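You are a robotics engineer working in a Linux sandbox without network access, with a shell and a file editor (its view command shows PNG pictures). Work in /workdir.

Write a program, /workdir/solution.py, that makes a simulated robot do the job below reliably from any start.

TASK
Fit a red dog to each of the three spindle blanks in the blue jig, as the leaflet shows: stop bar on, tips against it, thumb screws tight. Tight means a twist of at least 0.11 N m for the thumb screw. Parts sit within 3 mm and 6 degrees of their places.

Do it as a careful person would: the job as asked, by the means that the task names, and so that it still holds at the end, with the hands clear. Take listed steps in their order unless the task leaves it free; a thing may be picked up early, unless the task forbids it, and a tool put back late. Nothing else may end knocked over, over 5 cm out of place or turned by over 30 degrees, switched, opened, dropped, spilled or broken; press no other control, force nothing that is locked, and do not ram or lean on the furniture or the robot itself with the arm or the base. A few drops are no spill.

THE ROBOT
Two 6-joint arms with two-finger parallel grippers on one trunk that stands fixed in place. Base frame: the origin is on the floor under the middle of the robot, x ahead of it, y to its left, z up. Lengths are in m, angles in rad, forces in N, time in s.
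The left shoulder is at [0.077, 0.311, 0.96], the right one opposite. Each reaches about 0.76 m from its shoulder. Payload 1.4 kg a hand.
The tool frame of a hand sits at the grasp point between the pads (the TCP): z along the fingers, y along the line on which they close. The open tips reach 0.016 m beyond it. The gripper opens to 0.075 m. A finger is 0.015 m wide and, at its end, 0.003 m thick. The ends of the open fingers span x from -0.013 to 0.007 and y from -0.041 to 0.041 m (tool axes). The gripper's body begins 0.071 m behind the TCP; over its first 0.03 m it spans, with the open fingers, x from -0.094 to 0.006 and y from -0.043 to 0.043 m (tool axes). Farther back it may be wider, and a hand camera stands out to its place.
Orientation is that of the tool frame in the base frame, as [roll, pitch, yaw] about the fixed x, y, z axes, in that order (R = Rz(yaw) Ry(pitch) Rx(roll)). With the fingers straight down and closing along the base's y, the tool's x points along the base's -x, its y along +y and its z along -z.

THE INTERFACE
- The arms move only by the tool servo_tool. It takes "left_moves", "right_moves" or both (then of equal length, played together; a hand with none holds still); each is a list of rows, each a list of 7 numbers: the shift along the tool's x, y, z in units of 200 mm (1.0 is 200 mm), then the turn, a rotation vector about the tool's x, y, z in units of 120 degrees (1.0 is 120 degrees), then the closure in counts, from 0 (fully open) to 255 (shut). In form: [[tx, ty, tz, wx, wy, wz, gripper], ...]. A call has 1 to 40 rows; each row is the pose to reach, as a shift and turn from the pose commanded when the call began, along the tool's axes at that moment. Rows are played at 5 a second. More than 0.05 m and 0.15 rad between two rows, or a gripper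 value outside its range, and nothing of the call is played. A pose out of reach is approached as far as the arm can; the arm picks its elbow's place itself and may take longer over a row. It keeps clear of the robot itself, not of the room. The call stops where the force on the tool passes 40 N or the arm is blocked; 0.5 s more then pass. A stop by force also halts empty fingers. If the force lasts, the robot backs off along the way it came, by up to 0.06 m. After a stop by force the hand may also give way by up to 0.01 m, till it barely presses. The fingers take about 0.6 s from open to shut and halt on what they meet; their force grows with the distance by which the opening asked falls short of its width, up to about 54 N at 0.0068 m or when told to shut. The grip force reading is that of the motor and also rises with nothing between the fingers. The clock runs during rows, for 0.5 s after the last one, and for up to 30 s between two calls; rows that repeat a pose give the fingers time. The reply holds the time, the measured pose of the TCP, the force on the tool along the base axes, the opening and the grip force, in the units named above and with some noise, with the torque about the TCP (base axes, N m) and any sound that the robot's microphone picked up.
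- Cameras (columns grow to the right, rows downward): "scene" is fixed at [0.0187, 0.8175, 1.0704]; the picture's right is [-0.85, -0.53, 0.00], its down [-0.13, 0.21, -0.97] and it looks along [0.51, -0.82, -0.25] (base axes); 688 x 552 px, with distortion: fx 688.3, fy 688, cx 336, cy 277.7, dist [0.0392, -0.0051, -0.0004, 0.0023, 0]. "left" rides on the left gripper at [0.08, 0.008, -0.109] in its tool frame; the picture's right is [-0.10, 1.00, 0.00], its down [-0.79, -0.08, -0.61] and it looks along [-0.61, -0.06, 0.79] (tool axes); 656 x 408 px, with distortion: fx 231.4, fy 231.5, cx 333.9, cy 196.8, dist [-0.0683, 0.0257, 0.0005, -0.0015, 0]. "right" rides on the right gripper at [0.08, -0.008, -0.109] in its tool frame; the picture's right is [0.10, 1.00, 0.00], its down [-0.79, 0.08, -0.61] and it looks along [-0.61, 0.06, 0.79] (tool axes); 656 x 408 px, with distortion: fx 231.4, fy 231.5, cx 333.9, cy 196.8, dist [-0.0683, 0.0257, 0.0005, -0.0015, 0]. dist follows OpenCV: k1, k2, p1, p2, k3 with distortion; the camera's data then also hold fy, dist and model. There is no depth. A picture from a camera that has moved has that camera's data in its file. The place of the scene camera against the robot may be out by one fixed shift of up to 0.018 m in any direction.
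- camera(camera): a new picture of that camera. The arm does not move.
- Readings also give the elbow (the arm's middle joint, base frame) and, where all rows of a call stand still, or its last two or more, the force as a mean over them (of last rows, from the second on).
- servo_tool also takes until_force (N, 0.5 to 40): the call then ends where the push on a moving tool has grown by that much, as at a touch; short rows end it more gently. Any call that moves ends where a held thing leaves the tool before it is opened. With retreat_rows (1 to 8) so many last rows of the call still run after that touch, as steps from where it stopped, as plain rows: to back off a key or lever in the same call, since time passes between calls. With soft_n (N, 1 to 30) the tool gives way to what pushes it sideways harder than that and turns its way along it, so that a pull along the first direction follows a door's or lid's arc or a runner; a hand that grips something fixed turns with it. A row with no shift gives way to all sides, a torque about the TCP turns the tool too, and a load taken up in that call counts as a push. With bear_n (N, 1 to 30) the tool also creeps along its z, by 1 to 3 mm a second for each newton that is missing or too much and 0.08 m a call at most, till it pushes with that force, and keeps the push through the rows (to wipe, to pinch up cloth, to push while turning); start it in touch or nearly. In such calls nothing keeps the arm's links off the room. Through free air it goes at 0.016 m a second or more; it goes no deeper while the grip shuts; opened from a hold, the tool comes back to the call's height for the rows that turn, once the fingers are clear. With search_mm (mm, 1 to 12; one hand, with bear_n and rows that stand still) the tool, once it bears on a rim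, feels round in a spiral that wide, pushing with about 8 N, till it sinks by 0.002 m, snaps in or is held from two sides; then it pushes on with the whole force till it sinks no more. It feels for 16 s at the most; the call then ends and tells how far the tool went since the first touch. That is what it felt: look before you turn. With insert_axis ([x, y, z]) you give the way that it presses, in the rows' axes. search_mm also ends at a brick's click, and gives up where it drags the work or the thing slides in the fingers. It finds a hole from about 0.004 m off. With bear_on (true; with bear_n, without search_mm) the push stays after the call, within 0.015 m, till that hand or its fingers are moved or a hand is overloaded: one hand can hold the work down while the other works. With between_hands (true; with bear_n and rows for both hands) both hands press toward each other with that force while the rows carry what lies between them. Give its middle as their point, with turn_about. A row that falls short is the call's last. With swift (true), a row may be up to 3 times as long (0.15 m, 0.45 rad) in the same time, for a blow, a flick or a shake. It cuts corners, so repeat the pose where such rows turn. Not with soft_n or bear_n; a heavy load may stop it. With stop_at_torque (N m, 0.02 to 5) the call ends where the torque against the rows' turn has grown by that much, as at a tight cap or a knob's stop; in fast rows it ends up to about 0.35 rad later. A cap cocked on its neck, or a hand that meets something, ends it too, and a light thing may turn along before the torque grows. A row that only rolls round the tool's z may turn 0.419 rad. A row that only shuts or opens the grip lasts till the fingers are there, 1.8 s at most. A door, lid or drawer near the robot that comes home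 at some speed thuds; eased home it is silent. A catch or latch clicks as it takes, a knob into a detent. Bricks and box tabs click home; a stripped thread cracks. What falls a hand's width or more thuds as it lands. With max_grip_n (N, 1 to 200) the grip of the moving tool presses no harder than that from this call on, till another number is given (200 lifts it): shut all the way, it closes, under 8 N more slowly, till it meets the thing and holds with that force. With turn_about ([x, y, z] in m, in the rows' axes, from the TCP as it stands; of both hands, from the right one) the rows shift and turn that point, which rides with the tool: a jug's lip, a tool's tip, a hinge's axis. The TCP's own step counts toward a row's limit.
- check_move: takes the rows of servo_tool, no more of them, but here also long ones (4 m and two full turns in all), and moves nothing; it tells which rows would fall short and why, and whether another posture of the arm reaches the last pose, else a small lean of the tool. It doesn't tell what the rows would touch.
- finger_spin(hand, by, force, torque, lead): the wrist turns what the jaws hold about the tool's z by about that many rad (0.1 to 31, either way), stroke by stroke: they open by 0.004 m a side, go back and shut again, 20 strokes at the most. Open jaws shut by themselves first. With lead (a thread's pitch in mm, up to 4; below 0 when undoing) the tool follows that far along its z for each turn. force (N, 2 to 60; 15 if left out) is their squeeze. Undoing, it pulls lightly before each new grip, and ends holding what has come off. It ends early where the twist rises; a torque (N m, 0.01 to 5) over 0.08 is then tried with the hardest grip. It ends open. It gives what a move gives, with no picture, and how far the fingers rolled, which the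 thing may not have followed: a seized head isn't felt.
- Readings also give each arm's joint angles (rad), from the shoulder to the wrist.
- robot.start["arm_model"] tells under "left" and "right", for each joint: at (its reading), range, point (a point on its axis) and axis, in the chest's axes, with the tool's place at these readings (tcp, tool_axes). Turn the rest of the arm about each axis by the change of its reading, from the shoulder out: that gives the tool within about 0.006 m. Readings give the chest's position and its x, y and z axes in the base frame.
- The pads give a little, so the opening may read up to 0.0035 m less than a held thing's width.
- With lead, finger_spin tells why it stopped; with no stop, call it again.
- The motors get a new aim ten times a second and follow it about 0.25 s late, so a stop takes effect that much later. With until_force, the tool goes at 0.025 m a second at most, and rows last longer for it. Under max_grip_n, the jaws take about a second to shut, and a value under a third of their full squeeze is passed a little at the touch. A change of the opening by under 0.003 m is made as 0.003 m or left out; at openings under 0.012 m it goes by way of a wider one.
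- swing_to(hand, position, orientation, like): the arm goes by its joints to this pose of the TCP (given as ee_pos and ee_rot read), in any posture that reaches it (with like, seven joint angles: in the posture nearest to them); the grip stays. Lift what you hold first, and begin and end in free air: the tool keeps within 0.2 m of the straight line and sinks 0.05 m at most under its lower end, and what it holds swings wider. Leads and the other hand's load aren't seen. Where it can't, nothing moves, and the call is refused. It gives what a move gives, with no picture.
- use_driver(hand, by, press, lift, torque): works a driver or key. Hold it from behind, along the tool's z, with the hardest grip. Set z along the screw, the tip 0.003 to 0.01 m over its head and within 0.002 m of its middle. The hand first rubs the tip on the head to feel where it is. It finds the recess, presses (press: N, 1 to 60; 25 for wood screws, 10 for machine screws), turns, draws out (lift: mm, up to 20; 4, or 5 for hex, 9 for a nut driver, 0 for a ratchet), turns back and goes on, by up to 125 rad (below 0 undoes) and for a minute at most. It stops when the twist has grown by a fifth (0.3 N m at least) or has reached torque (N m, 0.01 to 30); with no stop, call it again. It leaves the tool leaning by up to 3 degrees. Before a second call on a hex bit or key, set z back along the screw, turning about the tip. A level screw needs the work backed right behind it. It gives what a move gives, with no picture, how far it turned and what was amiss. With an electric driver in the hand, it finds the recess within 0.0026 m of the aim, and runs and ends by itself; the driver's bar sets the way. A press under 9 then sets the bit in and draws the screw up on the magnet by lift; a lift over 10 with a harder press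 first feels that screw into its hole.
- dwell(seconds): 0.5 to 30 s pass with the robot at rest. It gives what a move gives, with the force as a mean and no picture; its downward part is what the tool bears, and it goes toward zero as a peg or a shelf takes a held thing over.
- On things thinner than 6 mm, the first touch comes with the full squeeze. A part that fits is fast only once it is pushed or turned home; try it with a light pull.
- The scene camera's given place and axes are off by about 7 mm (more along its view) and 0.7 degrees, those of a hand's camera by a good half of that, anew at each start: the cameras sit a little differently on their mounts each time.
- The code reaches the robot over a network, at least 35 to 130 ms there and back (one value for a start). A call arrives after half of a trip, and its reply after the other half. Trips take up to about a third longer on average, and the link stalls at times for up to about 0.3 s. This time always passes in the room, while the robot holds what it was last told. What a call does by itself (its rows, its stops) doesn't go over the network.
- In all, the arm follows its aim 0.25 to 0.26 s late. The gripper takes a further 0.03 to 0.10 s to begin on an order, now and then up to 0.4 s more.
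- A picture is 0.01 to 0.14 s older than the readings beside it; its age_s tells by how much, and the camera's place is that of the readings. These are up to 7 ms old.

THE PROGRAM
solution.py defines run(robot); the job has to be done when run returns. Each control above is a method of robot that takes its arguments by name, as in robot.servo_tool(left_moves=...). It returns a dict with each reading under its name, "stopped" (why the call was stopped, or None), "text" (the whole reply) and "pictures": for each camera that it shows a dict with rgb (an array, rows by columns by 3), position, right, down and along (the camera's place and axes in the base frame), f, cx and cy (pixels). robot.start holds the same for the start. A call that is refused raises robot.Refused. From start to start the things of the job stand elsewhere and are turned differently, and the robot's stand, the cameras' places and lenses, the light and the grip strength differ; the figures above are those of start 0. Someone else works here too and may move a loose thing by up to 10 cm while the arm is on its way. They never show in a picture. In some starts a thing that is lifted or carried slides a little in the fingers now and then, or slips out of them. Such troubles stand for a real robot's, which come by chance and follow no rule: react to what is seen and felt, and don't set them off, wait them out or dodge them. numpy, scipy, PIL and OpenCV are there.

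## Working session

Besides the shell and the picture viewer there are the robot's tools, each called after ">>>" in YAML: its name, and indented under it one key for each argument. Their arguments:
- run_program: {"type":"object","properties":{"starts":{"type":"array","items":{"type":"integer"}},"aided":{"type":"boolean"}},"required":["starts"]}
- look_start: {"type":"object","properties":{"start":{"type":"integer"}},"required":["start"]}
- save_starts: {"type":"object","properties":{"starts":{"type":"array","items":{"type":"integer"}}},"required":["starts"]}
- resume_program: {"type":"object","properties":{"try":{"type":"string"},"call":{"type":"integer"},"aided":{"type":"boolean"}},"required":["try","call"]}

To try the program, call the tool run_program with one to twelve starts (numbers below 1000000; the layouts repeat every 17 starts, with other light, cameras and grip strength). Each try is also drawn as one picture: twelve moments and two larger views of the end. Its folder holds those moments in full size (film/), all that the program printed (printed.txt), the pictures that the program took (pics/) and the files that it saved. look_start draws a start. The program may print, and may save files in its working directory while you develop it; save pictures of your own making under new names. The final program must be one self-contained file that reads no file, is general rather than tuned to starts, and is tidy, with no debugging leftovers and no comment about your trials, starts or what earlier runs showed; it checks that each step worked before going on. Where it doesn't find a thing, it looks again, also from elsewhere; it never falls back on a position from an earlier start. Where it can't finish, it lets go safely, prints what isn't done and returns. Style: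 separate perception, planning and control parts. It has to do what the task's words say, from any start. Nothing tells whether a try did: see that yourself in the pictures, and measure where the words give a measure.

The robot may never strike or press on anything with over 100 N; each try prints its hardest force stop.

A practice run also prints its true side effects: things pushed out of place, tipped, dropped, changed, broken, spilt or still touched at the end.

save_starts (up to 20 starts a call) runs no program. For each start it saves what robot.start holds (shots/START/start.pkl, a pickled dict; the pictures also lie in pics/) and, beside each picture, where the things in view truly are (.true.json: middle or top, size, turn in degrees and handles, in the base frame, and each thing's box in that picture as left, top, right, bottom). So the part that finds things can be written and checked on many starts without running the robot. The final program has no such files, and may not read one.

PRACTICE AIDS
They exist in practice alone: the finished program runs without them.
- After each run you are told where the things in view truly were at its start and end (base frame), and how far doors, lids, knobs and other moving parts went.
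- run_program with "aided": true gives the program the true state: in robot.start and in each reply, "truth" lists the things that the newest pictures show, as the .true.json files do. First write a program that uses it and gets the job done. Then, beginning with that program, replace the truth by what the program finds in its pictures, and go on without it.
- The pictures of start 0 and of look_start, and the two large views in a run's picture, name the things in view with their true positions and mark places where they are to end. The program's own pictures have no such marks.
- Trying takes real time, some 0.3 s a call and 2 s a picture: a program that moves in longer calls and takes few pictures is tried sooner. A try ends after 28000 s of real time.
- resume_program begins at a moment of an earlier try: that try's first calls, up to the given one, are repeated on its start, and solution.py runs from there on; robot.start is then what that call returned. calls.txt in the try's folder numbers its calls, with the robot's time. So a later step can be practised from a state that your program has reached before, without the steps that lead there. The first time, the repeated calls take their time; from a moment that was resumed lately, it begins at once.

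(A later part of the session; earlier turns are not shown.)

```bash
cd /workdir && ls && wc -l src/*.py dev/*.py && cat src/10_geometry.py src/20_models.py
```

```text
build.py
data
dev
dump_truth.py
par.sh
pics
runs
shots
solution.py
src
start0
    28 src/00_head.py
   133 src/10_geometry.py
   390 src/20_models.py
   266 src/30_vision.py
   111 src/35_calibration.py
   268 src/40_scene.py
   110 src/50_paths.py
   320 src/55_grips.py
   133 src/60_control.py
   108 src/70_cell.py
    21 dev/cam.py
     4 dev/dv.py
    50 dev/explore.py
    19 dev/fitblank.py
    21 dev/fitdog.py
    30 dev/fitfing.py
    14 dev/fitjig.py
    73 dev/hooks.py
    43 dev/kin.py
    32 dev/kinerr.py
    17 dev/kp.py
  1885 dev/lib.py
     6 dev/load.py
   110 dev/models0.py
    13 dev/mont.py
    34 dev/off.py
    19 dev/t1.py
     8 dev/t2.py
    23 dev/t3.py
    14 dev/t4.py
    18 dev/t5.py
    17 dev/t6.py
    35 dev/t7.py
     6 dev/t8.py
   160 dev/vis0.py
    33 dev/x_ctl.py
    13 dev/x_survey.py
    20 dev/zoom.py
  4605 total
# ======================================================================================
# Geometry and kinematics
# ======================================================================================

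def unit(v):
    v = np.asarray(v, float)
    return v / (norm(v, axis=-1, keepdims=True) + 1e-12)


def across(axis):
    """Two unit vectors square to an axis and to each other."""
    first = unit(np.cross(axis, np.eye(3)[np.argmin(np.abs(axis))]))
    return first, np.cross(unit(axis), first)


def shift(vector):
    """The pose of a shift, or the poses of many."""
    vector = np.asarray(vector, float)
    pose = np.tile(np.eye(4), vector.shape[:-1] + (1, 1))
    pose[..., :3, 3] = vector
    return pose


def turn(axis, angle=1.0):
    """The pose of a turn about an axis through the origin, or the poses of many."""
    vector = np.asarray(angle, float)[..., None] * np.asarray(axis, float)
    pose = np.tile(np.eye(4), vector.shape[:-1] + (1, 1))
    matrices = Rotation.from_rotvec(vector.reshape(-1, 3)).as_matrix()
    pose[..., :3, :3] = matrices.reshape(vector.shape[:-1] + (3, 3))
    return pose


def carry(pose, points):
    return np.asarray(points, float) @ pose[:3, :3].T + pose[:3, 3]


def nudge(pose, twist):
    """Turns a pose about its own origin and shifts it, both along the base axes."""
    moved = turn(twist[:3]) @ pose
    moved[:3, 3] = pose[:3, 3] + twist[3:]
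    return moved


def twist_between(start, end):
    """The twist that nudges one pose, or many, to others."""
    change = end[..., :3, :3] @ np.swapaxes(start[..., :3, :3], -1, -2)
    spin = Rotation.from_matrix(change.reshape(-1, 3, 3)).as_rotvec().reshape(change.shape[:-1])
    return np.concatenate([spin, end[..., :3, 3] - start[..., :3, 3]], -1)


def angle_between(a, b):
    return np.arccos(np.clip(np.sum(unit(a) * unit(b), axis=-1), -1, 1))


def heading(vector):
    return np.arctan2(vector[..., 1], vector[..., 0])


def grid(*axes):
    return np.stack(np.meshgrid(*axes, indexing='ij'), -1).reshape(-1, len(axes))


FINGERS_DOWN = turn(Y, np.pi)
UPPER_ARM, FOREARM = 0.264, np.hypot(0.245, 0.06)
ELBOW_STRAIGHT = np.pi / 2 - np.arctan2(0.245, 0.06)
WRIST_DROP = 0.074
WRIST_TO_TCP = np.array([-0.044, 0, -0.1663])
JOINT_LOW = np.array([-2.583, -1.535, ELBOW_STRAIGHT, -1.535, 0.035, -2.059])
JOINT_HIGH = np.array([3.019, 2.059, 3.054, 1.535, 3.106, 2.059])
LINK_MASSES = ((1.2, (0, 0, 0.13)), (0.9, (0.12, 0, 0.05)), (0.45, (0, 0, -0.05)),
               (0.4, (0, 0, -0.02)), (0.75, (-0.035, 0, -0.1)))


def mirror(side):
    return 1 if side == 'left' else -1


class Chain:
    """The kinematics of one arm on a trunk that may stand a little askew."""

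    def __init__(self, side, trunk=np.eye(4)):
        self.sign = mirror(side)
        self.base = shift(0.96 * Z) @ trunk @ shift([0.06, 0.3 * self.sign, 0])

    def links(self, joints):
        """Poses of shoulder, elbow, forearm end, wrist and tool."""
        q = np.moveaxis(np.asarray(joints, float), -1, 0)
        shoulder = self.base @ turn(Z, -self.sign * q[0]) @ shift(0.02 * X) @ turn(Y, q[1])
        elbow = shoulder @ shift(UPPER_ARM * Z) @ turn(Y, q[2] - np.pi / 2)
        forearm = elbow @ shift([0.245, 0, 0.06]) @ turn(Y, q[3] - np.pi / 2)
        wrist = forearm @ shift(-WRIST_DROP * Z) @ turn(X, self.sign * (q[4] - np.pi / 2))
        tool = wrist @ turn(Z, self.sign * q[5]) @ shift(WRIST_TO_TCP) @ FINGERS_DOWN
        return shoulder, elbow, forearm, wrist, tool

    def tool(self, joints):
        return self.links(joints)[-1]

    def joints(self, pose):
        """Joint angles that give a tool pose (or many); not a number where it is out of reach."""
        hand = inv(self.base) @ pose @ FINGERS_DOWN
        wrist = hand[..., :3, 3] - hand[..., :3, :3] @ WRIST_TO_TCP
        bearing = heading(wrist)
        local = turn(Z, -bearing) @ hand
        swing = np.arcsin(np.clip(-local[..., 1, 2], -1, 1))
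        pitch = np.arctan2(local[..., 0, 2], local[..., 2, 2])
        roll = np.arctan2(local[..., 1, 0], local[..., 1, 1])
        out = np.hypot(wrist[..., 0], wrist[..., 1]) - 0.02 + WRIST_DROP * np.sin(pitch)
        up = wrist[..., 2] + WRIST_DROP * np.cos(pitch)
        cosine = (out ** 2 + up ** 2 - UPPER_ARM ** 2 - FOREARM ** 2) / (2 * UPPER_ARM * FOREARM)
        bend = np.arccos(np.where(np.abs(cosine) <= 1, cosine, np.nan))
        lean = np.arctan2(out, up) - np.arctan2(FOREARM * np.sin(bend),
                                                UPPER_ARM + FOREARM * np.cos(bend))
        elbow = bend + ELBOW_STRAIGHT
        return np.stack([-self.sign * bearing, lean, elbow, pitch - lean - elbow + np.pi,
                         self.sign * swing + np.pi / 2, self.sign * roll], -1)

    def jacobian(self, joints):
        """The tool's twist per radian of each joint."""
        return twist_between(self.tool(joints), self.tool(joints + 1e-5 * np.eye(6))).T / 1e-5

    def weight_torques(self, joints):
        """Roughly the torques that the arm's own weight puts on its joints."""
        links = self.links(np.asarray(joints)[..., None, :] + 1e-4 * np.eye(7, 6))
        energy = sum(9.8 * mass * (link @ (*middle, 1))[..., 2]
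                     for link, (mass, middle) in zip(links, LINK_MASSES))
        return (energy[..., 6:] - energy[..., :6]) / 1e-4


def joint_room(joints):
    """How far the joints are from their limits and the elbow is from straight."""
    room = np.minimum(joints - JOINT_LOW, JOINT_HIGH - joints)
    room[..., 2] -= 0.2
    return np.nan_to_num(room.min(-1), nan=-1.0)
# ======================================================================================
# Models of the things
# ======================================================================================

class Shape:
    """A drawing made in mm and kept in m: edges for the cameras, convex solids for clearance.

    An edge point with a radius stands for the flank of a cylinder around that point.
    """

    def __init__(self, step):
        self.step = step
        self.strokes, self.solids, self.corners, self.colours = [], [], [], []

    def stroke(self, points, directions, radius=0.0):
        number = np.full(len(points), len(self.strokes))
        self.strokes.append((points * MM, np.broadcast_to(directions, points.shape),
                             np.full(len(points), radius * MM), number))

    def line(self, start, end, radius=0.0):
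        start, end = np.array(start, float), np.array(end, float)
        count = max(1, round(norm(end - start) / self.step))
        share = (np.arange(count)[:, None] + 0.5) / count
        self.stroke(start + share * (end - start), unit(end - start), radius)

    def chain(self, points, closed=True):
        for k in range(len(points) - (not closed)):
            self.line(points[k], points[(k + 1) % len(points)])

    def arc(self, centre, plane, radius, first=0.0, last=2 * np.pi):
        count = max(8, round((last - first) * radius / self.step))
        angle = first + (np.arange(count)[:, None] + 0.5) * (last - first) / count
        u, v = plane
        self.stroke(centre + radius * (np.cos(angle) * u + np.sin(angle) * v),
                    np.cos(angle) * v - np.sin(angle) * u)

    def solid(self, points, colour=None):
        hull = ConvexHull(np.array(points, float))
        self.solids.append(np.unique(hull.equations.round(5), axis=0) * [1, 1, 1, MM])
        self.corners.append(hull.points[hull.vertices] * MM)
        self.colours.append(colour)

    def prism(self, outline, offset, foot=True):
        near = np.array(outline, float)
        if foot:
            self.chain(near)
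        self.chain(near + offset)
        for corner in near:
            self.line(corner, corner + offset)

    def box(self, x, y, z, foot=False, colour=None):
        outline = [(x[i], y[j], z[0]) for i, j in ((0, 0), (1, 0), (1, 1), (0, 1))]
        self.prism(outline, (z[1] - z[0]) * Z, foot)
        self.solid(grid(x, y, z), colour)

    def cylinder(self, start, end, radius, colour=None):
        u, v = across(np.subtract(end, start))
        angle = np.arange(16)[:, None] * np.pi / 8
        rim = radius * (np.cos(angle) * u + np.sin(angle) * v)
        self.solid(np.r_[start + rim, end + rim], colour)

    def rod(self, start, end, radius, rims=(True, True), colour=None):
        for flank in (radius, -radius):
            self.line(start, end, flank)
        for drawn, centre in zip(rims, (start, end)):
            if drawn:
                self.arc(centre, across(np.subtract(end, start)), radius)
        self.cylinder(start, end, radius, colour)

    def notched_plate(self, place, thickness, half_length, foot, top, pitch, half_width, depth):
        """An upright plate with three V notches; place maps (along, through, up) to a point."""
        crest = [(-half_length, top)]
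        for middle in (-pitch, 0, pitch):
            crest += [(middle - half_width, top), (middle, top - depth), (middle + half_width, top)]
        crest += [(half_length, top)]
        outline = [(-half_length, foot)] + crest + [(half_length, foot)]
        self.prism([place(a, 0, up) for a, up in outline],
                   np.subtract(place(0, thickness, 0), place(0, 0, 0)))
        for k in range(0, 12, 3):
            tooth = crest[max(k - 1, 0):k + 3]
            tooth += [(tooth[0][0], 0), (tooth[-1][0], 0)]
            self.solid([place(a, t, up) for a, up in tooth for t in (0, thickness)])

    def finish(self):
        if self.strokes:
            self.points, self.directions, self.radii, self.numbers = (
                np.concatenate(column) for column in zip(*self.strokes))
        self.spheres = [(c.mean(0), norm(c - c.mean(0), axis=1).max()) for c in self.corners]
        every = np.concatenate(self.corners)
        self.low, self.high = every.min(0), every.max(0)
        self.middle, self.size = (self.low + self.high) / 2, norm(self.high - self.low) / 2
        return self

    def skin(self, spacing):
        """Points spread over the faces of the solids, and the solid that each lies on."""
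        points, owners = [], []
        for number, corners in enumerate(self.corners):
            spread = []
            for a, b, c in corners[ConvexHull(corners).simplices]:
                count = int(max(norm(b - a), norm(c - a), norm(c - b)) / spacing * 2) + 1
                shares = grid(*[np.linspace(0, 1, count + 1)] * 2)
                spread.append(a + shares[shares.sum(1) < 1.001] @ [b - a, c - a])
            spread = np.concatenate(spread)
            kept = np.unique((spread / spacing).round(), axis=0, return_index=True)[1]
            points.append(np.r_[corners, spread[kept]])
            owners.append(np.full(len(points[-1]), number))
        return np.concatenate(points), np.concatenate(owners)

    def edge_points(self, eye, chosen=slice(None)):
        """Where the edges lie for an eye at a point of the shape's frame."""
        points, directions = self.points[chosen], self.directions[chosen]
        radii = self.radii[chosen, None]
        sight = eye - points
        sight -= directions * np.sum(sight * directions, axis=1, keepdims=True)
        sine = np.clip(np.abs(radii) / (norm(sight, axis=1, keepdims=True) + 1e-9), 0, 1)
        sight = unit(sight)
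        return (points + radii * np.sqrt(1 - sine ** 2) * np.cross(directions, sight)
                + np.abs(radii) * sine * sight)

    def hides(self, eye, points, swell):
        """Which points the solids hide from an eye, all in the shape's frame."""
        hidden = np.zeros(len(points), bool)
        rays = points - eye
        lengths = norm(rays, axis=1) + 1e-9
        for planes, (centre, radius) in zip(self.solids, self.spheres):
            along = np.clip(rays @ (centre - eye) / lengths ** 2, 0, 1)
            near = np.nonzero(norm(eye + along[:, None] * rays - centre, axis=1)
                              < radius + abs(swell))[0]
            if len(near):
                slope = rays[near] @ planes[:, :3].T
                slope[slope == 0] = 1e-12
                crossing = (swell - planes[:, :3] @ eye - planes[:, 3]) / slope
                enters = np.where(slope < 0, crossing, 0).max(1)
                leaves = np.where(slope > 0, crossing, 1).min(1)
                hidden[near] |= np.maximum(enters, 0) < np.minimum(leaves, 1)
        return hidden

    def distances(self, points, limit):
        """Distance of each point from the solids, up to a limit; below zero inside."""
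        result = np.full(len(points), limit)
        near = np.nonzero(((points > self.low - limit) & (points < self.high + limit)).all(1))[0]
        if len(near):
            for planes in self.solids:
                outside = (points[near] @ planes[:, :3].T + planes[:, 3]).max(1)
                result[near] = np.minimum(result[near], outside)
        return result


SLOT_X = (55.0, 0.0, -55.0)
SLOT_TOP, PIN_BLOCK_TOP, PIN_TOP, BORE_HEIGHT = 47.0, 44.0, 72.5, 58.3
PIN_X, PIN_Y = 27.5, 26.0
BOARD_TOP, DOG_RAIL_TOP, SCREW_RAIL_TOP = 10.0, 46.0, 32.0
RAIL_X = (60.0, 0.0, -60.0)
RACK_Y, RACK_HEIGHT = (-50.0, 0.0, 50.0), 30.0
DOG_TOP, DOG_TAIL = 16.4, 45.0
HEAD_RADIUS, HEAD_HEIGHT, COLLAR_END, SCREW_LENGTH = 10.9, 11.0, 15.4, 34.6
BLANK_LENGTH, BLANK_COLLAR = 140.0, 115.0
LEVEL = (X, Y)


def draw_jig():
    """Origin on the table under the middle slot; x along the slots, y toward the pins."""
    shape = Shape(2.5)
    shape.box((-94.4, 94.4), (-127.5, 51.3), (0, 11.6), colour='blue')
    shape.box((-74.9, 74.9), (-11.05, 11.05), (11.6, SLOT_TOP), colour='blue')
    shape.box((-74.9, 74.9), (18.1, 33.7), (11.6, PIN_BLOCK_TOP), colour='blue')
    for x in SLOT_X:
        shape.chain([(x + 3.33 * i, 6.28 * j, SLOT_TOP)
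                     for i, j in ((-1, -1), (1, -1), (1, 1), (-1, 1))])
    for x in (-PIN_X, PIN_X):
        shape.rod((x, PIN_Y, PIN_BLOCK_TOP), (x, PIN_Y, PIN_TOP - 1.6), 4, (False, True))
        shape.arc((x, PIN_Y, PIN_TOP), LEVEL, 2.5)
    for face in (-30.1, -92.15):
        shape.notched_plate(lambda a, t, up: (a, face + t, up), 6.25, 71.1, 11.6, 59.7,
                            SLOT_X[0], 6.94, 7.1)
    for x, y in grid((-85.15, 85.15), (-118.25, 42.05)):
        shape.arc((x, y, 14), LEVEL, 4.36)
    return shape.finish()


def draw_dog_board(stocked):
    """Origin on the table under the middle dog; x along the rails."""
    shape = Shape(3)
    for x in RAIL_X if stocked else ():
        shape.rod((x - 5.9, 0, DOG_RAIL_TOP + 12), (x + 5.9, 0, DOG_RAIL_TOP + 12), 12.1, colour='red')
    shape.box((-100, 100), (-105, 105), (0, BOARD_TOP), colour='wood')
    shape.box((-85, 85), (-14, 14), (BOARD_TOP, DOG_RAIL_TOP), colour='wood')
    shape.box((-85, 85), (-84, -56), (BOARD_TOP, SCREW_RAIL_TOP), colour='wood')
    for x in RAIL_X:
        shape.arc((x, -70, SCREW_RAIL_TOP), LEVEL, 3.4)
    return shape.finish()


def draw_blank_board(stocked):
    """Origin on the table under the middle blank; x along the blanks, toward their collars."""
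    shape = Shape(3)
    for y in RACK_Y if stocked else ():
        tip = np.array([-BLANK_LENGTH / 2, y, RACK_HEIGHT])
        shape.rod(tip, tip + BLANK_COLLAR * X, 4, (True, False), 'steel')
        shape.rod(tip + BLANK_COLLAR * X, tip + BLANK_LENGTH * X, 5.8, colour='steel')
    shape.box((-100, 100), (-105, 105), (0, BOARD_TOP), colour='wood')
    for face in (-54, 30):
        shape.notched_plate(lambda a, t, up: (face + t, a, up), 8, 66, BOARD_TOP, 31.4,
                            RACK_Y[2], 6.9, 7.0)
    return shape.finish()


def draw_leaflet():
    """Origin on the table under the middle of the sheet's lower edge; x away from the reader."""
    shape = Shape(6)
    sheet = [(0, -210, 2), (0, 210, 2), (138, 210, 265), (138, -210, 265)]
    shape.chain(sheet)
    shape.solid(sheet + [(4, -210, 0), (4, 210, 0), (190, -210, 0), (190, 210, 0)], 'white')
    return shape.finish()


def draw_bar():
    """Origin in the middle; y along the bar, z along its holes."""
    shape = Shape(2)
    shape.box((-8, 8), (-70, 70), (-11, 11), foot=True, colour='yellow')
    for y, z in grid((-PIN_X, PIN_X), (-11, 11)):
        shape.arc((0, y, z), LEVEL, 4.27)
    return shape.finish()


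def draw_dog():
    """Origin in the bore; x along the bore, z toward the threaded hole."""
    shape = Shape(1)
    half, radius, boss, tail = 5.9, 12.1, 7.05, 3.0
    upper, lower = np.arccos(boss / radius), np.arccos(tail / radius)
    for x in (-half, half):
        shape.arc((x, 0, 0), (Y, Z), radius, -lower, upper)
        shape.arc((x, 0, 0), (Y, Z), radius, np.pi - upper, np.pi + lower)
        shape.arc((x, 0, 0), (Y, Z), 4.3)
        for sign in (-1, 1):
            shape.line((x, sign * boss, radius * np.sin(upper)), (x, sign * boss, DOG_TOP))
            shape.line((x, sign * tail, -radius * np.sin(lower)), (x, sign * tail, -DOG_TAIL))
    shape.rod((-half, 0, 0), (half, 0, 0), radius, (False, False), 'red')
    for width, z in ((boss, DOG_TOP), (tail, -DOG_TAIL)):
        shape.chain([(i * half, j * width, z) for i, j in ((-1, -1), (1, -1), (1, 1), (-1, 1))])
        shape.solid(grid((-half, half), (-width, width), (0, z)), 'red')
    shape.arc((0, 0, DOG_TOP), LEVEL, 2.8)
    return shape.finish()


def draw_blank():
    """Origin in the middle; z from the tip toward the collar."""
    shape = Shape(1.5)
    half = BLANK_LENGTH / 2
    shape.rod(-half * Z, (BLANK_COLLAR - half) * Z, 4, (True, False), 'steel')
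    shape.rod((BLANK_COLLAR - half) * Z, half * Z, 5.8, colour='steel')
    return shape.finish()


def draw_screw():
    """Origin in the middle of the head; z from the tip toward the head."""
    shape = Shape(1)
    top = HEAD_HEIGHT / 2
    shape.rod(top * Z, -top * Z, HEAD_RADIUS, colour='yellow')
    shape.rod(-top * Z, (top - COLLAR_END) * Z, 5.2, (False, True), 'yellow')
    shape.rod((top - COLLAR_END) * Z, (top - SCREW_LENGTH) * Z, 2.5, (False, True), 'steel')
    return shape.finish()


def draw_furniture():
    """The table, the robot's own stand and the cabinet to its right, in the base frame."""
    shape = Shape(10)
    shape.solid(grid((150, 1200), (-900, 900), (600, TABLE_TOP / MM)))
    shape.solid(grid((-200, 150), (-450, 450), (600, 930)))
    shape.solid(grid((430, 1200), (-1200, -560), (600, 1100)))
    return shape.finish()


def draw_unknown():
    """Where things may stand before the table has been surveyed, in the base frame."""
    shape = Shape(10)
    shape.solid(grid((150, 1200), (-900, 900), (600, 785)))
    shape.solid([(x, y, z) for x, z in ((680, 740), (800, 1010), (1200, 740), (1200, 1010))
                 for y in (-900, 900)])
    return shape.finish()


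# Rows of z, back edge x, inner face y and outer face y, measured from the pad.
FINGER_PROFILE = np.array([(16, -3, 0, 3.2), (4, -16.7, 0.4, 5.2), (-8, -26.9, 0.9, 6.9),
                           (-30, -45.4, 2, 15.4), (-48, -62, 2.8, 22.6), (-66, -94, 3.7, 25)])


def draw_finger(sign):
    """One finger in the tool frame, with the gripper shut."""
    shape = Shape(1.2)
    z, back, inner, outer = FINGER_PROFILE.T
    front = 6.8 + (16 - z) * 0.01
    shape.chain(np.c_[front, sign * outer, z][:5], closed=False)
    shape.chain(np.c_[back, sign * (inner - 0.2), z][:4], closed=False)
    shape.chain(np.c_[front, sign * (inner - 0.2), z][1:], closed=False)
    shape.line((front[0], sign * 0.7, z[0]), (front[0], sign * 2.7, z[0]))
    shape.line((front[0] - 1, 0, z[0]), (back[0], 0, z[0]))
    rings = [[(front[k], sign * inner[k], z[k]), (front[k], sign * outer[k], z[k]),
              (back[k], sign * inner[k], z[k]), (back[k], sign * max(3, 0.6 * outer[k]), z[k])]
             for k in range(len(z))]
    for upper, lower in zip(rings, rings[1:]):
        shape.solid(upper + lower)
    return shape.finish()


def draw_hand():
    """The gripper's body and the wrist, in the tool frame."""
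    shape = Shape(5)
    shape.solid(grid((-94, 7), (-50, 50), (-101, -64)))
    shape.cylinder((-44, 0, -101), (-44, 0, -200), 38)
    return shape.finish()


def draw_camera():
    """The hand camera and its stalk, in the tool frame."""
    shape = Shape(5)
    shape.solid(carry(turn(Y, -37.6 * DEG), grid((-15, 15), (-23, 23), (-28, 2))) + (80, 0, -109))
    shape.cylinder((85, 0, -118), (-10, 0, -125), 9)
    return shape.finish()


def draw_link(*points):
    shape = Shape(10)
    for start, end in zip(points, points[1:]):
        shape.cylinder(start, end, 42)
    return shape.finish()


SHAPES = {'jig': draw_jig(), 'dog board': draw_dog_board(False),
          'full dog board': draw_dog_board(True), 'blank board': draw_blank_board(False),
          'full blank board': draw_blank_board(True),
          'leaflet': draw_leaflet(), 'bar': draw_bar(), 'dog': draw_dog(), 'blank': draw_blank(),
          'screw': draw_screw(), 'furniture': draw_furniture(), 'hand': draw_hand(),
          'camera': draw_camera(), 'finger+': draw_finger(1), 'finger-': draw_finger(-1),
          'unknown': draw_unknown(), 'upper arm': draw_link((0, 0, 0), (0, 0, 290)),
          'forearm': draw_link((-30, 0, 0), (50, 0, 60), (280, 0, 60)),
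          'wrist': draw_link((0, 0, 20), (0, 0, -100))}
SKINS = {kind: SHAPES[kind].skin(spacing * MM) for kind, spacing in (
    ('bar', 4), ('dog', 3), ('blank', 3), ('screw', 2.5), ('finger+', 4), ('finger-', 4),
    ('hand', 12), ('camera', 8), ('jig', 12), ('dog board', 12), ('blank board', 12),
    ('full dog board', 12), ('full blank board', 12),
    ('leaflet', 30), ('upper arm', 40), ('forearm', 30), ('wrist', 20))}


@dataclass(eq=False)
class Thing:
    kind: str
    pose: np.ndarray
    seated: bool = False

    @property
    def shape(self):
        return SHAPES[self.kind]

    @property
    def middle(self):
        return carry(self.pose, self.shape.middle)

    def at(self, pose):
        return Thing(self.kind, pose)


def hand_things(pose, gap):
    """Fingers, body and camera of a hand at a tool pose."""
    return [Thing('finger+', pose @ shift(gap / 2 * Y)), Thing('finger-', pose @ shift(-gap / 2 * Y)),
            Thing('hand', pose), Thing('camera', pose)]


def arm_things(chain, joints, gap):
    *links, _, tool = chain.links(joints)
    return hand_things(tool, gap) + [Thing(kind, pose) for kind, pose
                                     in zip(('upper arm', 'forearm', 'wrist'), links)]


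FURNITURE = Thing('furniture', np.eye(4))


def skin_of(things):
    return np.concatenate([carry(thing.pose, SKINS[thing.kind][0]) for thing in things])


def distances(points, things, limit):
    """The distance of each point from the nearest of some things, up to a limit."""
    low, high = points.min(0) - limit, points.max(0) + limit
    least = np.full(len(points), limit)
    for thing in things:
        middle = thing.middle
        if norm(middle - np.clip(middle, low, high)) < thing.shape.size:
            least = np.minimum(least, thing.shape.distances(carry(inv(thing.pose), points), limit))
    return least
```

```bash
cd /workdir && cat src/60_control.py src/70_cell.py dev/hooks.py dev/x_ctl.py build.py
```

```text
# ======================================================================================
# Control
# ======================================================================================

JOINT_LAG = np.array([2.2, 13.5, 6.5, 4.0, 7.5, 3.5]) / 1000
ROW_LIMIT = 40


class Link:
    """The robot and its newest readings."""

    def __init__(self, robot):
        self.robot, self.reply = robot, robot.start


class Arm:
    """Moves one arm along true joint angles, making up for its offsets and its friction."""

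    def __init__(self, link, side):
        self.link, self.side = link, side
        mount = inv(read_pose(link.reply, side)) @ picture_pose(link.reply['pictures'][side])
        self.calibration = Calibration(side, mount)
        self.ideal = self.calibration.ideal
        self.aim, self.opening = self.readings, WIDE_OPEN
        self.trim = np.zeros(6)
        self.load = None

    def reading(self, name):
        return np.asarray(self.link.reply[self.side + '_' + name], float)

    @property
    def chain(self):
        return self.calibration.chain

    @property
    def readings(self):
        return self.ideal.joints(read_pose(self.link.reply, self.side))

    @property
    def joints(self):
        readings = self.readings
        return readings + self.calibration.errors(readings) + self.trim

    @property
    def pose(self):
        return self.chain.tool(self.joints)

    @property
    def gap(self):
        return float(self.reading('finger_gap'))

    def held(self):
        """The load, where it is now."""
        return self.load.at(self.pose @ self.load.pose)

    def things(self):
        return arm_things(self.chain, self.joints, self.gap) + ([self.held()] if self.load else [])

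    def readings_at(self, joints):
        joints = np.asarray(joints) - self.trim
        return joints - self.calibration.errors(joints - self.calibration.offsets)

    def trim_by(self, shot):
        """Takes a registered picture's word for where the hand is."""
        seen = self.chain.joints(shot.pose @ inv(self.calibration.finger_mount))
        trim = seen - shot.readings - self.calibration.errors(shot.readings)
        if np.all(np.abs(trim) < 0.08):
            self.trim = trim

    def resume_control(self):
        """Aims the arm at where it is, so that its aim is known again."""
        self.aim = self.readings
        pose = self.ideal.tool(self.aim)
        self.link.reply = self.link.robot.swing_to(
            hand=self.side, position=pose[:3, 3].tolist(),
            orientation=Rotation.from_matrix(pose[:3, :3]).as_euler('xyz').tolist())

    def play(self, aims, openings=None, **options):
        """Sends joint aims, one to a row; tells whether all were played without a stop."""
        steps, last = [], self.aim
        for aim, opening in zip(aims, np.broadcast_to(openings if openings is not None
                                                      else self.opening, len(aims))):
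            steps += [(joints, opening) for joints in resample(self.ideal, [last, aim], 0.046, 0.138)[1:]]
            last = aim
        for first in range(0, len(steps), ROW_LIMIT):
            back, rows = inv(self.ideal.tool(self.aim)), []
            for self.aim, self.opening in steps[first:first + ROW_LIMIT]:
                step = back @ self.ideal.tool(self.aim)
                spin = Rotation.from_matrix(step[:3, :3]).as_rotvec() / (120 * DEG)
                rows.append([*(step[:3, 3] / 0.2).tolist(), *spin.tolist(),
                             round(255 * (1 - float(self.opening) / WIDE_OPEN))])
            self.link.reply = self.link.robot.servo_tool(**{self.side + '_moves': rows}, **options)
            if self.link.reply['stopped']:
                self.resume_control()
                return False
        return True

    def leading(self, path):
        """Aims that lead the joints along a path, which begins where they are, against friction."""
        wanted = self.readings_at(path)
        lead, anchor, aims = self.aim - wanted[0], wanted[0], []
        for joints in wanted[1:]:
            moving = np.abs(joints - anchor) > 0.0005
            lead = np.where(moving, np.sign(joints - anchor) * JOINT_LAG, lead)
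            anchor = np.where(moving, joints, anchor)
            aims.append(anchor + lead)
        return aims

    def follow(self, waypoints, stride=0.035, swing=0.12, opening=None):
        aims = self.leading(resample(self.chain, [self.joints] + list(waypoints), stride, swing))
        if not self.play(aims + aims[-1:], opening):
            raise Setback('the %s arm was stopped' % self.side)

    def line_to(self, pose):
        """Joint waypoints of a straight line to a tool pose."""
        path = self.chain.joints(straight(self.pose, pose)[1:])
        if joint_room(path).min() < -0.1:
            raise Setback('out of the %s arm\'s reach' % self.side)
        return path

    def slide(self, pose, stride=0.008):
        self.follow(self.line_to(pose), stride, 12 * stride)

    def picture(self, bystanders=()):
        picture = self.link.robot.camera(camera=self.side)['pictures'][self.side]
        readings = self.ideal.joints(picture_pose(picture) @ inv(self.calibration.given_mount))
        shot = Shot(picture, self.side, readings, self.gap, list(bystanders))
        self.calibration.place(shot)
        return shot

    def set_opening(self, opening, force=None):
        rows = 3 + int(abs(opening - self.gap) / 0.025)
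        self.play([self.aim] * rows, opening, **({'max_grip_n': force} if force else {}))
# ======================================================================================
# The work cell: both arms among the things
# ======================================================================================

def patch(middle, half=0.08, height=0.05):
    """Points spread over a square above the table."""
    return grid(*[np.linspace(-half, half, 5)] * 2, [TABLE_TOP + height]) + np.r_[middle[:2], 0]


class Cell:
    """Moves the arms clear of everything, and keeps the scene up to date with their cameras."""

    def __init__(self, robot):
        link = Link(robot)
        self.arms = [Arm(link, side) for side in SIDES]
        self.scene = Scene()
        self.unseen = [Thing('unknown', np.eye(4))]

    def other(self, arm):
        return self.arms[arm is self.arms[0]]

    def mover(self, arm, extra=()):
        obstacles = self.scene.things + self.unseen + self.other(arm).things() + [FURNITURE, *extra]
        return Mover(arm.chain, arm.gap, obstacles, arm.load)

    def travel(self, arm, joints):
        route = self.mover(arm).route(arm.joints, joints)
        arm.follow(route[1:])

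    def park(self, arm):
        arm.trim = np.zeros(6)
        if np.abs(arm.joints - rest_joints(arm.chain)).max() > 0.15:
            self.travel(arm, rest_joints(arm.chain))

    def shoot(self, arm):
        return arm.picture(self.other(arm).things())

    def look(self, arm, probes, reach, earlier=(), keep_off=()):
        """Takes a picture of some points, from a side unlike those of earlier shots."""
        arm.trim = np.zeros(6)
        for joints in viewpoints(self.mover(arm, keep_off), arm.calibration.mount, arm.joints,
                                 probes, reach, [shot.eye for shot in earlier]):
            try:
                route = self.mover(arm).route(arm.joints, joints)
            except Setback:
                continue
            arm.follow(route[1:] + route[-1:])
            arm.play([arm.aim])
            return self.shoot(arm)
        raise Setback('no viewpoint for the %s camera' % arm.side)

    def wanted(self):
        held = [arm.load.kind for arm in self.arms if arm.load]
        return {name: kind.count - held.count(name) for name, kind in PARTS.items()}

    def take_in(self, arm, shot):
        """Looks for the fittings not yet found, and calibrates the cameras on those in view."""
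        own = arm.calibration
        own.place(shot)
        for names in (('jig',), BOARDS):
            if names == ('jig',) or len(own.sightings) > 2:
                self.scene.find_fittings(names, shot)
            for fitting in self.scene.all(*names):
                sighting = self.scene.sight(shot, fitting, 0.012 if len(own.sightings) > 3 else 0.06)
                if sighting:
                    own.sightings.append(sighting)
                    calibrate([each.calibration for each in self.arms])
                    own.place(shot)

    def survey_with(self, arm):
        """Calibrates one arm and its camera while it looks over its side of the table."""
        side, shots = np.array([1, arm.chain.sign]), []

        def look_at(middle, half, reach, earlier=()):
            shots.append(self.look(arm, patch(middle, half), reach, earlier))
            return shots[-1]

        for opening, spot in ((0.02, (0.5, 0.1)), (0.045, (0.55, 0.0)), (WIDE_OPEN, (0.5, 0.25))):
            arm.set_opening(opening)
            look_at(spot * side, 0.08, (0.3, 0.4), shots)
        arm.calibration.fit_mount(shots)
        for shot in list(shots):
            self.take_in(arm, shot)
        for spot in ((0.5, -0.15), (0.45, 0.0), (0.62, 0.15), (0.4, 0.3)):
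            if not self.scene.one('jig'):
                self.take_in(arm, look_at(spot * side, 0.08, (0.25, 0.4), shots))
        if not self.scene.one('jig'):
            raise Setback('the jig was not found')
        for _ in range(3):
            self.take_in(arm, look_at(self.scene.one('jig').middle, 0.06, (0.2, 0.3), shots[3:]))
        for spot in ((0.62, 0.25), (0.42, 0.38), (0.36, 0.12)):
            self.take_in(arm, look_at(spot * side, 0.08, (0.22, 0.35)))
        for spot in ((0.5, 0.2), (0.5, 0.35), (0.55, 0.1), (0.4, 0.25)):
            if not self.scene.one(BOARDS[arm.side == 'right']):
                self.take_in(arm, look_at(spot * side, 0.08, (0.22, 0.35), shots[6:]))
        self.park(arm)
        return shots

    def survey(self):
        for arm in self.arms:
            arm.resume_control()
        shots = [shot for arm in self.arms for shot in self.survey_with(arm)]
        for shot in shots:
            self.arms[SIDES.index(shot.side)].calibration.place(shot)
        self.scene.find_leaflet(shots)
        self.scene.update(shots, self.wanted())
        if self.scene.one('leaflet'):
            self.unseen = []
# ---------------- dev hooks ----------------
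import pickle, time, sys, os, traceback
np.set_printoptions(precision=2, suppress=True, linewidth=170)
Shot.__getstate__ = lambda s: {**s.__dict__, 'cache': {}}
class Tap:
    """logs calls"""
    def __init__(s, robot):
        s._r = robot; s.shots = []; s.start = robot.start; s.Refused = robot.Refused; s.n = 0; s.log = []; s.truth = robot.start.get('truth'); s.t0 = time.time(); s.clock = robot.start.get('clock', 0)
    def __getattr__(s, name):
        if name.startswith('_'): raise AttributeError(name)
        f = getattr(s._r, name)
        def g(**kw):
            try: r = f(**kw)
            except s.Refused as e:
                print('REFUSED', name, e); raise
            s.n += 1; s.clock = r.get('clock', s.clock)
            if r.get('truth'): s.truth = r['truth']
            if r.get('stopped'): print('   [stopped #%d %s: %s]' % (s.n, name, r['stopped']))
            s.log.append((s.n, name, kw, {k: v for k, v in r.items() if k not in ('pictures', 'text')}))
            return r
        return g
import copyreg
class _P(pickle.Pickler):
    def persistent_id(s, o):
        if isinstance(o, Tap): return 'robot'
class _U(pickle.Unpickler):
    robot = None
    def persistent_load(s, pid): return s.robot
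    def find_class(s, m, n): return globals()[n] if n in globals() and not m.startswith(('numpy', 'scipy', 'builtins')) else super().find_class(m, n)
import types
_mod = sys.modules.setdefault('job_state', types.ModuleType('job_state'))
for _c in [v for v in list(globals().values()) if isinstance(v, type) and v.__module__ == globals().get('__name__', 'builtins')]:
    try: _c.__module__ = 'job_state'; setattr(_mod, _c.__name__, _c)
    except Exception: pass
def dump(o, f):
    with open(f, 'wb') as h: _P(h).dump(o)
def undump(f, robot=None):
    with open(f, 'rb') as h:
        u = _U(h); u.robot = robot; return u.load()
def pstr(T):
    return '%s rpy %s' % ((T[:3, 3] * 1000).round(1), np.degrees(Rotation.from_matrix(T[:3, :3]).as_euler('xyz')).round(1))
def tstr(t): return 'rot %s mm %s' % (np.degrees(t[:3]).round(2), (t[3:] * 1000).round(2))
def draw(shot, things, k=2, box=None, gamma=.8, dots=True):
    from PIL import Image, ImageDraw
    box = box or (0, 0, shot.rgb.shape[1], shot.rgb.shape[0])
    im = Image.fromarray((255 * (shot.rgb / 255.) ** gamma).astype('uint8')).crop(box); im = im.resize((int(im.width * k), int(im.height * k)), Image.BICUBIC); d = ImageDraw.Draw(im)
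    for t in things:
        if hasattr(t.shape, 'points') and dots:
            for u in (outline(shot, shot.pose, t, [o for o in things if o is not t] + shot.bystanders)[1] - box[:2] + .5) * k - .5:
                d.ellipse([u[0] - .6, u[1] - .6, u[0] + .6, u[1] + .6], fill=(255, 0, 255))
    return im
def tile(ims, out, cols=2):
    from PIL import Image
    w = max(i.width for i in ims); h = max(i.height for i in ims); W = Image.new('RGB', (w * cols, h * ((len(ims) + cols - 1) // cols)))
    for i, im in enumerate(ims): W.paste(im, ((i % cols) * w, (i // cols) * h))
    W.save(out)
def around(shot, p, half=60):
    u = shot.pixels(np.asarray(p)); x = int(np.clip(u[0], half, 656 - half)); y = int(np.clip(u[1], half, 408 - half)); return (x - half, y - half, x + half, y + half)

RESUME = '/workdir/dev/resume.txt'
def begin(robot, make):
    """dev: wraps the robot, loads a checkpoint when resuming"""
    tap = Tap(robot); global TAP; TAP = tap
    if robot.start.get('clock', 0) > 1:
        f = open(RESUME).read().strip(); job = undump(f, tap); tap.n = int(f.split('ck_')[1].split('.')[0].split('_')[0]); print('resumed', f, 'clock', tap.clock)
    else: job = make(tap)
    return tap, job
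def checkpoint(job, tag=''):
    dump(job, 'ck_%d_%s.pkl' % (TAP.n, tag)); print('checkpoint', TAP.n, tag, 'clock', TAP.clock, 'cpu %.0f' % time.process_time(), flush=True)
_shoot = Cell.shoot
def _tapped(s, arm):
    sh = _shoot(s, arm); sh.truth = TAP.truth; sh.n = TAP.n; TAP.shots.append(sh); return sh
Cell.shoot = _tapped
def run(robot):
    tap, cell = begin(robot, Cell)
    try:
        if tap.n == 0:
            cell.survey(); checkpoint(cell, 'survey')
            for t in cell.scene.things: print(t.kind, pstr(t.pose))
        arm = cell.arms[0]; arm.set_opening(0.0)
        rng = np.random.default_rng(0); L = []
        def rec(tag, target=None):
            L.append((tag, arm.aim.copy(), arm.readings, arm.reading('force'), arm.reading('moment'), None if target is None else arm.readings_at(target), tap.clock))
        for name, T in (('a', shift([0.56, 0.05, 0.88]) @ turn(Y, -35 * DEG) @ FINGERS_DOWN), ('b', shift([0.42, 0.1, 0.88]) @ FINGERS_DOWN)):
            cell.travel(arm, arm.chain.joints(T)); rec(name + 'arrive')
            arm.play([arm.aim] * 5); rec(name + 'wait')
            for sgn in (1, -1, 1):
                for k in range(12):
                    arm.play([arm.aim + sgn * JOINT_LAG * 0.3] * 2); rec(name + 'step')
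            for k in range(10):
                q = arm.chain.joints(shift(rng.normal(0, 0.0015, 3)) @ T); arm.follow([q]); rec(name + 'rand', q)
        spot = free_spots(arm.chain, Thing('screw', shift([.35, .1, .75])), cell.scene.things)[0]
        for name, R in (('c', FINGERS_DOWN), ('d', turn(Z, heading(spot - arm.chain.base[:3, 3])) @ turn(Y, -35 * DEG) @ FINGERS_DOWN)):
            T = shift([*spot[:2], TABLE_TOP + 0.019]) @ R
            cell.travel(arm, arm.chain.joints(shift(.03 * Z) @ T)); arm.slide(T); rec(name + 'hover')
            A = arm.ideal.tool(arm.aim)
            for d in (4, 8, 12, 16, 20, 25, 30, 20, 10, 0):
                ok = arm.play([arm.ideal.joints(shift(-d * MM * Z) @ A)] * 4); rec(name + 'press%d' % d)
                if not ok: print(arm.link.reply['text']); break
            r = tap.servo_tool(left_moves=[[0, 0, 0, 0, 0, 0, 255]] * 10, bear_n=8); arm.link.reply = r; rec(name + 'bear'); print(r['text'])
            arm.play([arm.aim] * 4); rec(name + 'after')
            arm.play([arm.ideal.joints(shift(40 * MM * Z) @ A)] * 5); rec(name + 'up')
            arm.resume_control(); rec(name + 'resync')
        pickle.dump(L, open('ctl.pkl', 'wb'))
        cell.park(arm)
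    except Exception: traceback.print_exc(file=sys.stdout)
"""dev: concatenates src/*.py; `build.py NAME` appends dev/NAME.py and the dev hooks"""
import glob, sys, os
os.chdir('/workdir')
def source():
    return '\n\n\n'.join(open(f).read().strip('\n') for f in sorted(glob.glob('src/[0-9]*.py')))+'\n'
if __name__=='__main__':
    text=source(); open('dev/lib.py','w').write(text)
    if len(sys.argv)>1:
        if sys.argv[1]!='final':
            text+='\n\n'+open('dev/hooks.py').read()+'\n\n'+open('dev/%s.py'%sys.argv[1]).read()
        open('solution.py','w').write(text)
    print(len(text.splitlines()),'lines')
```

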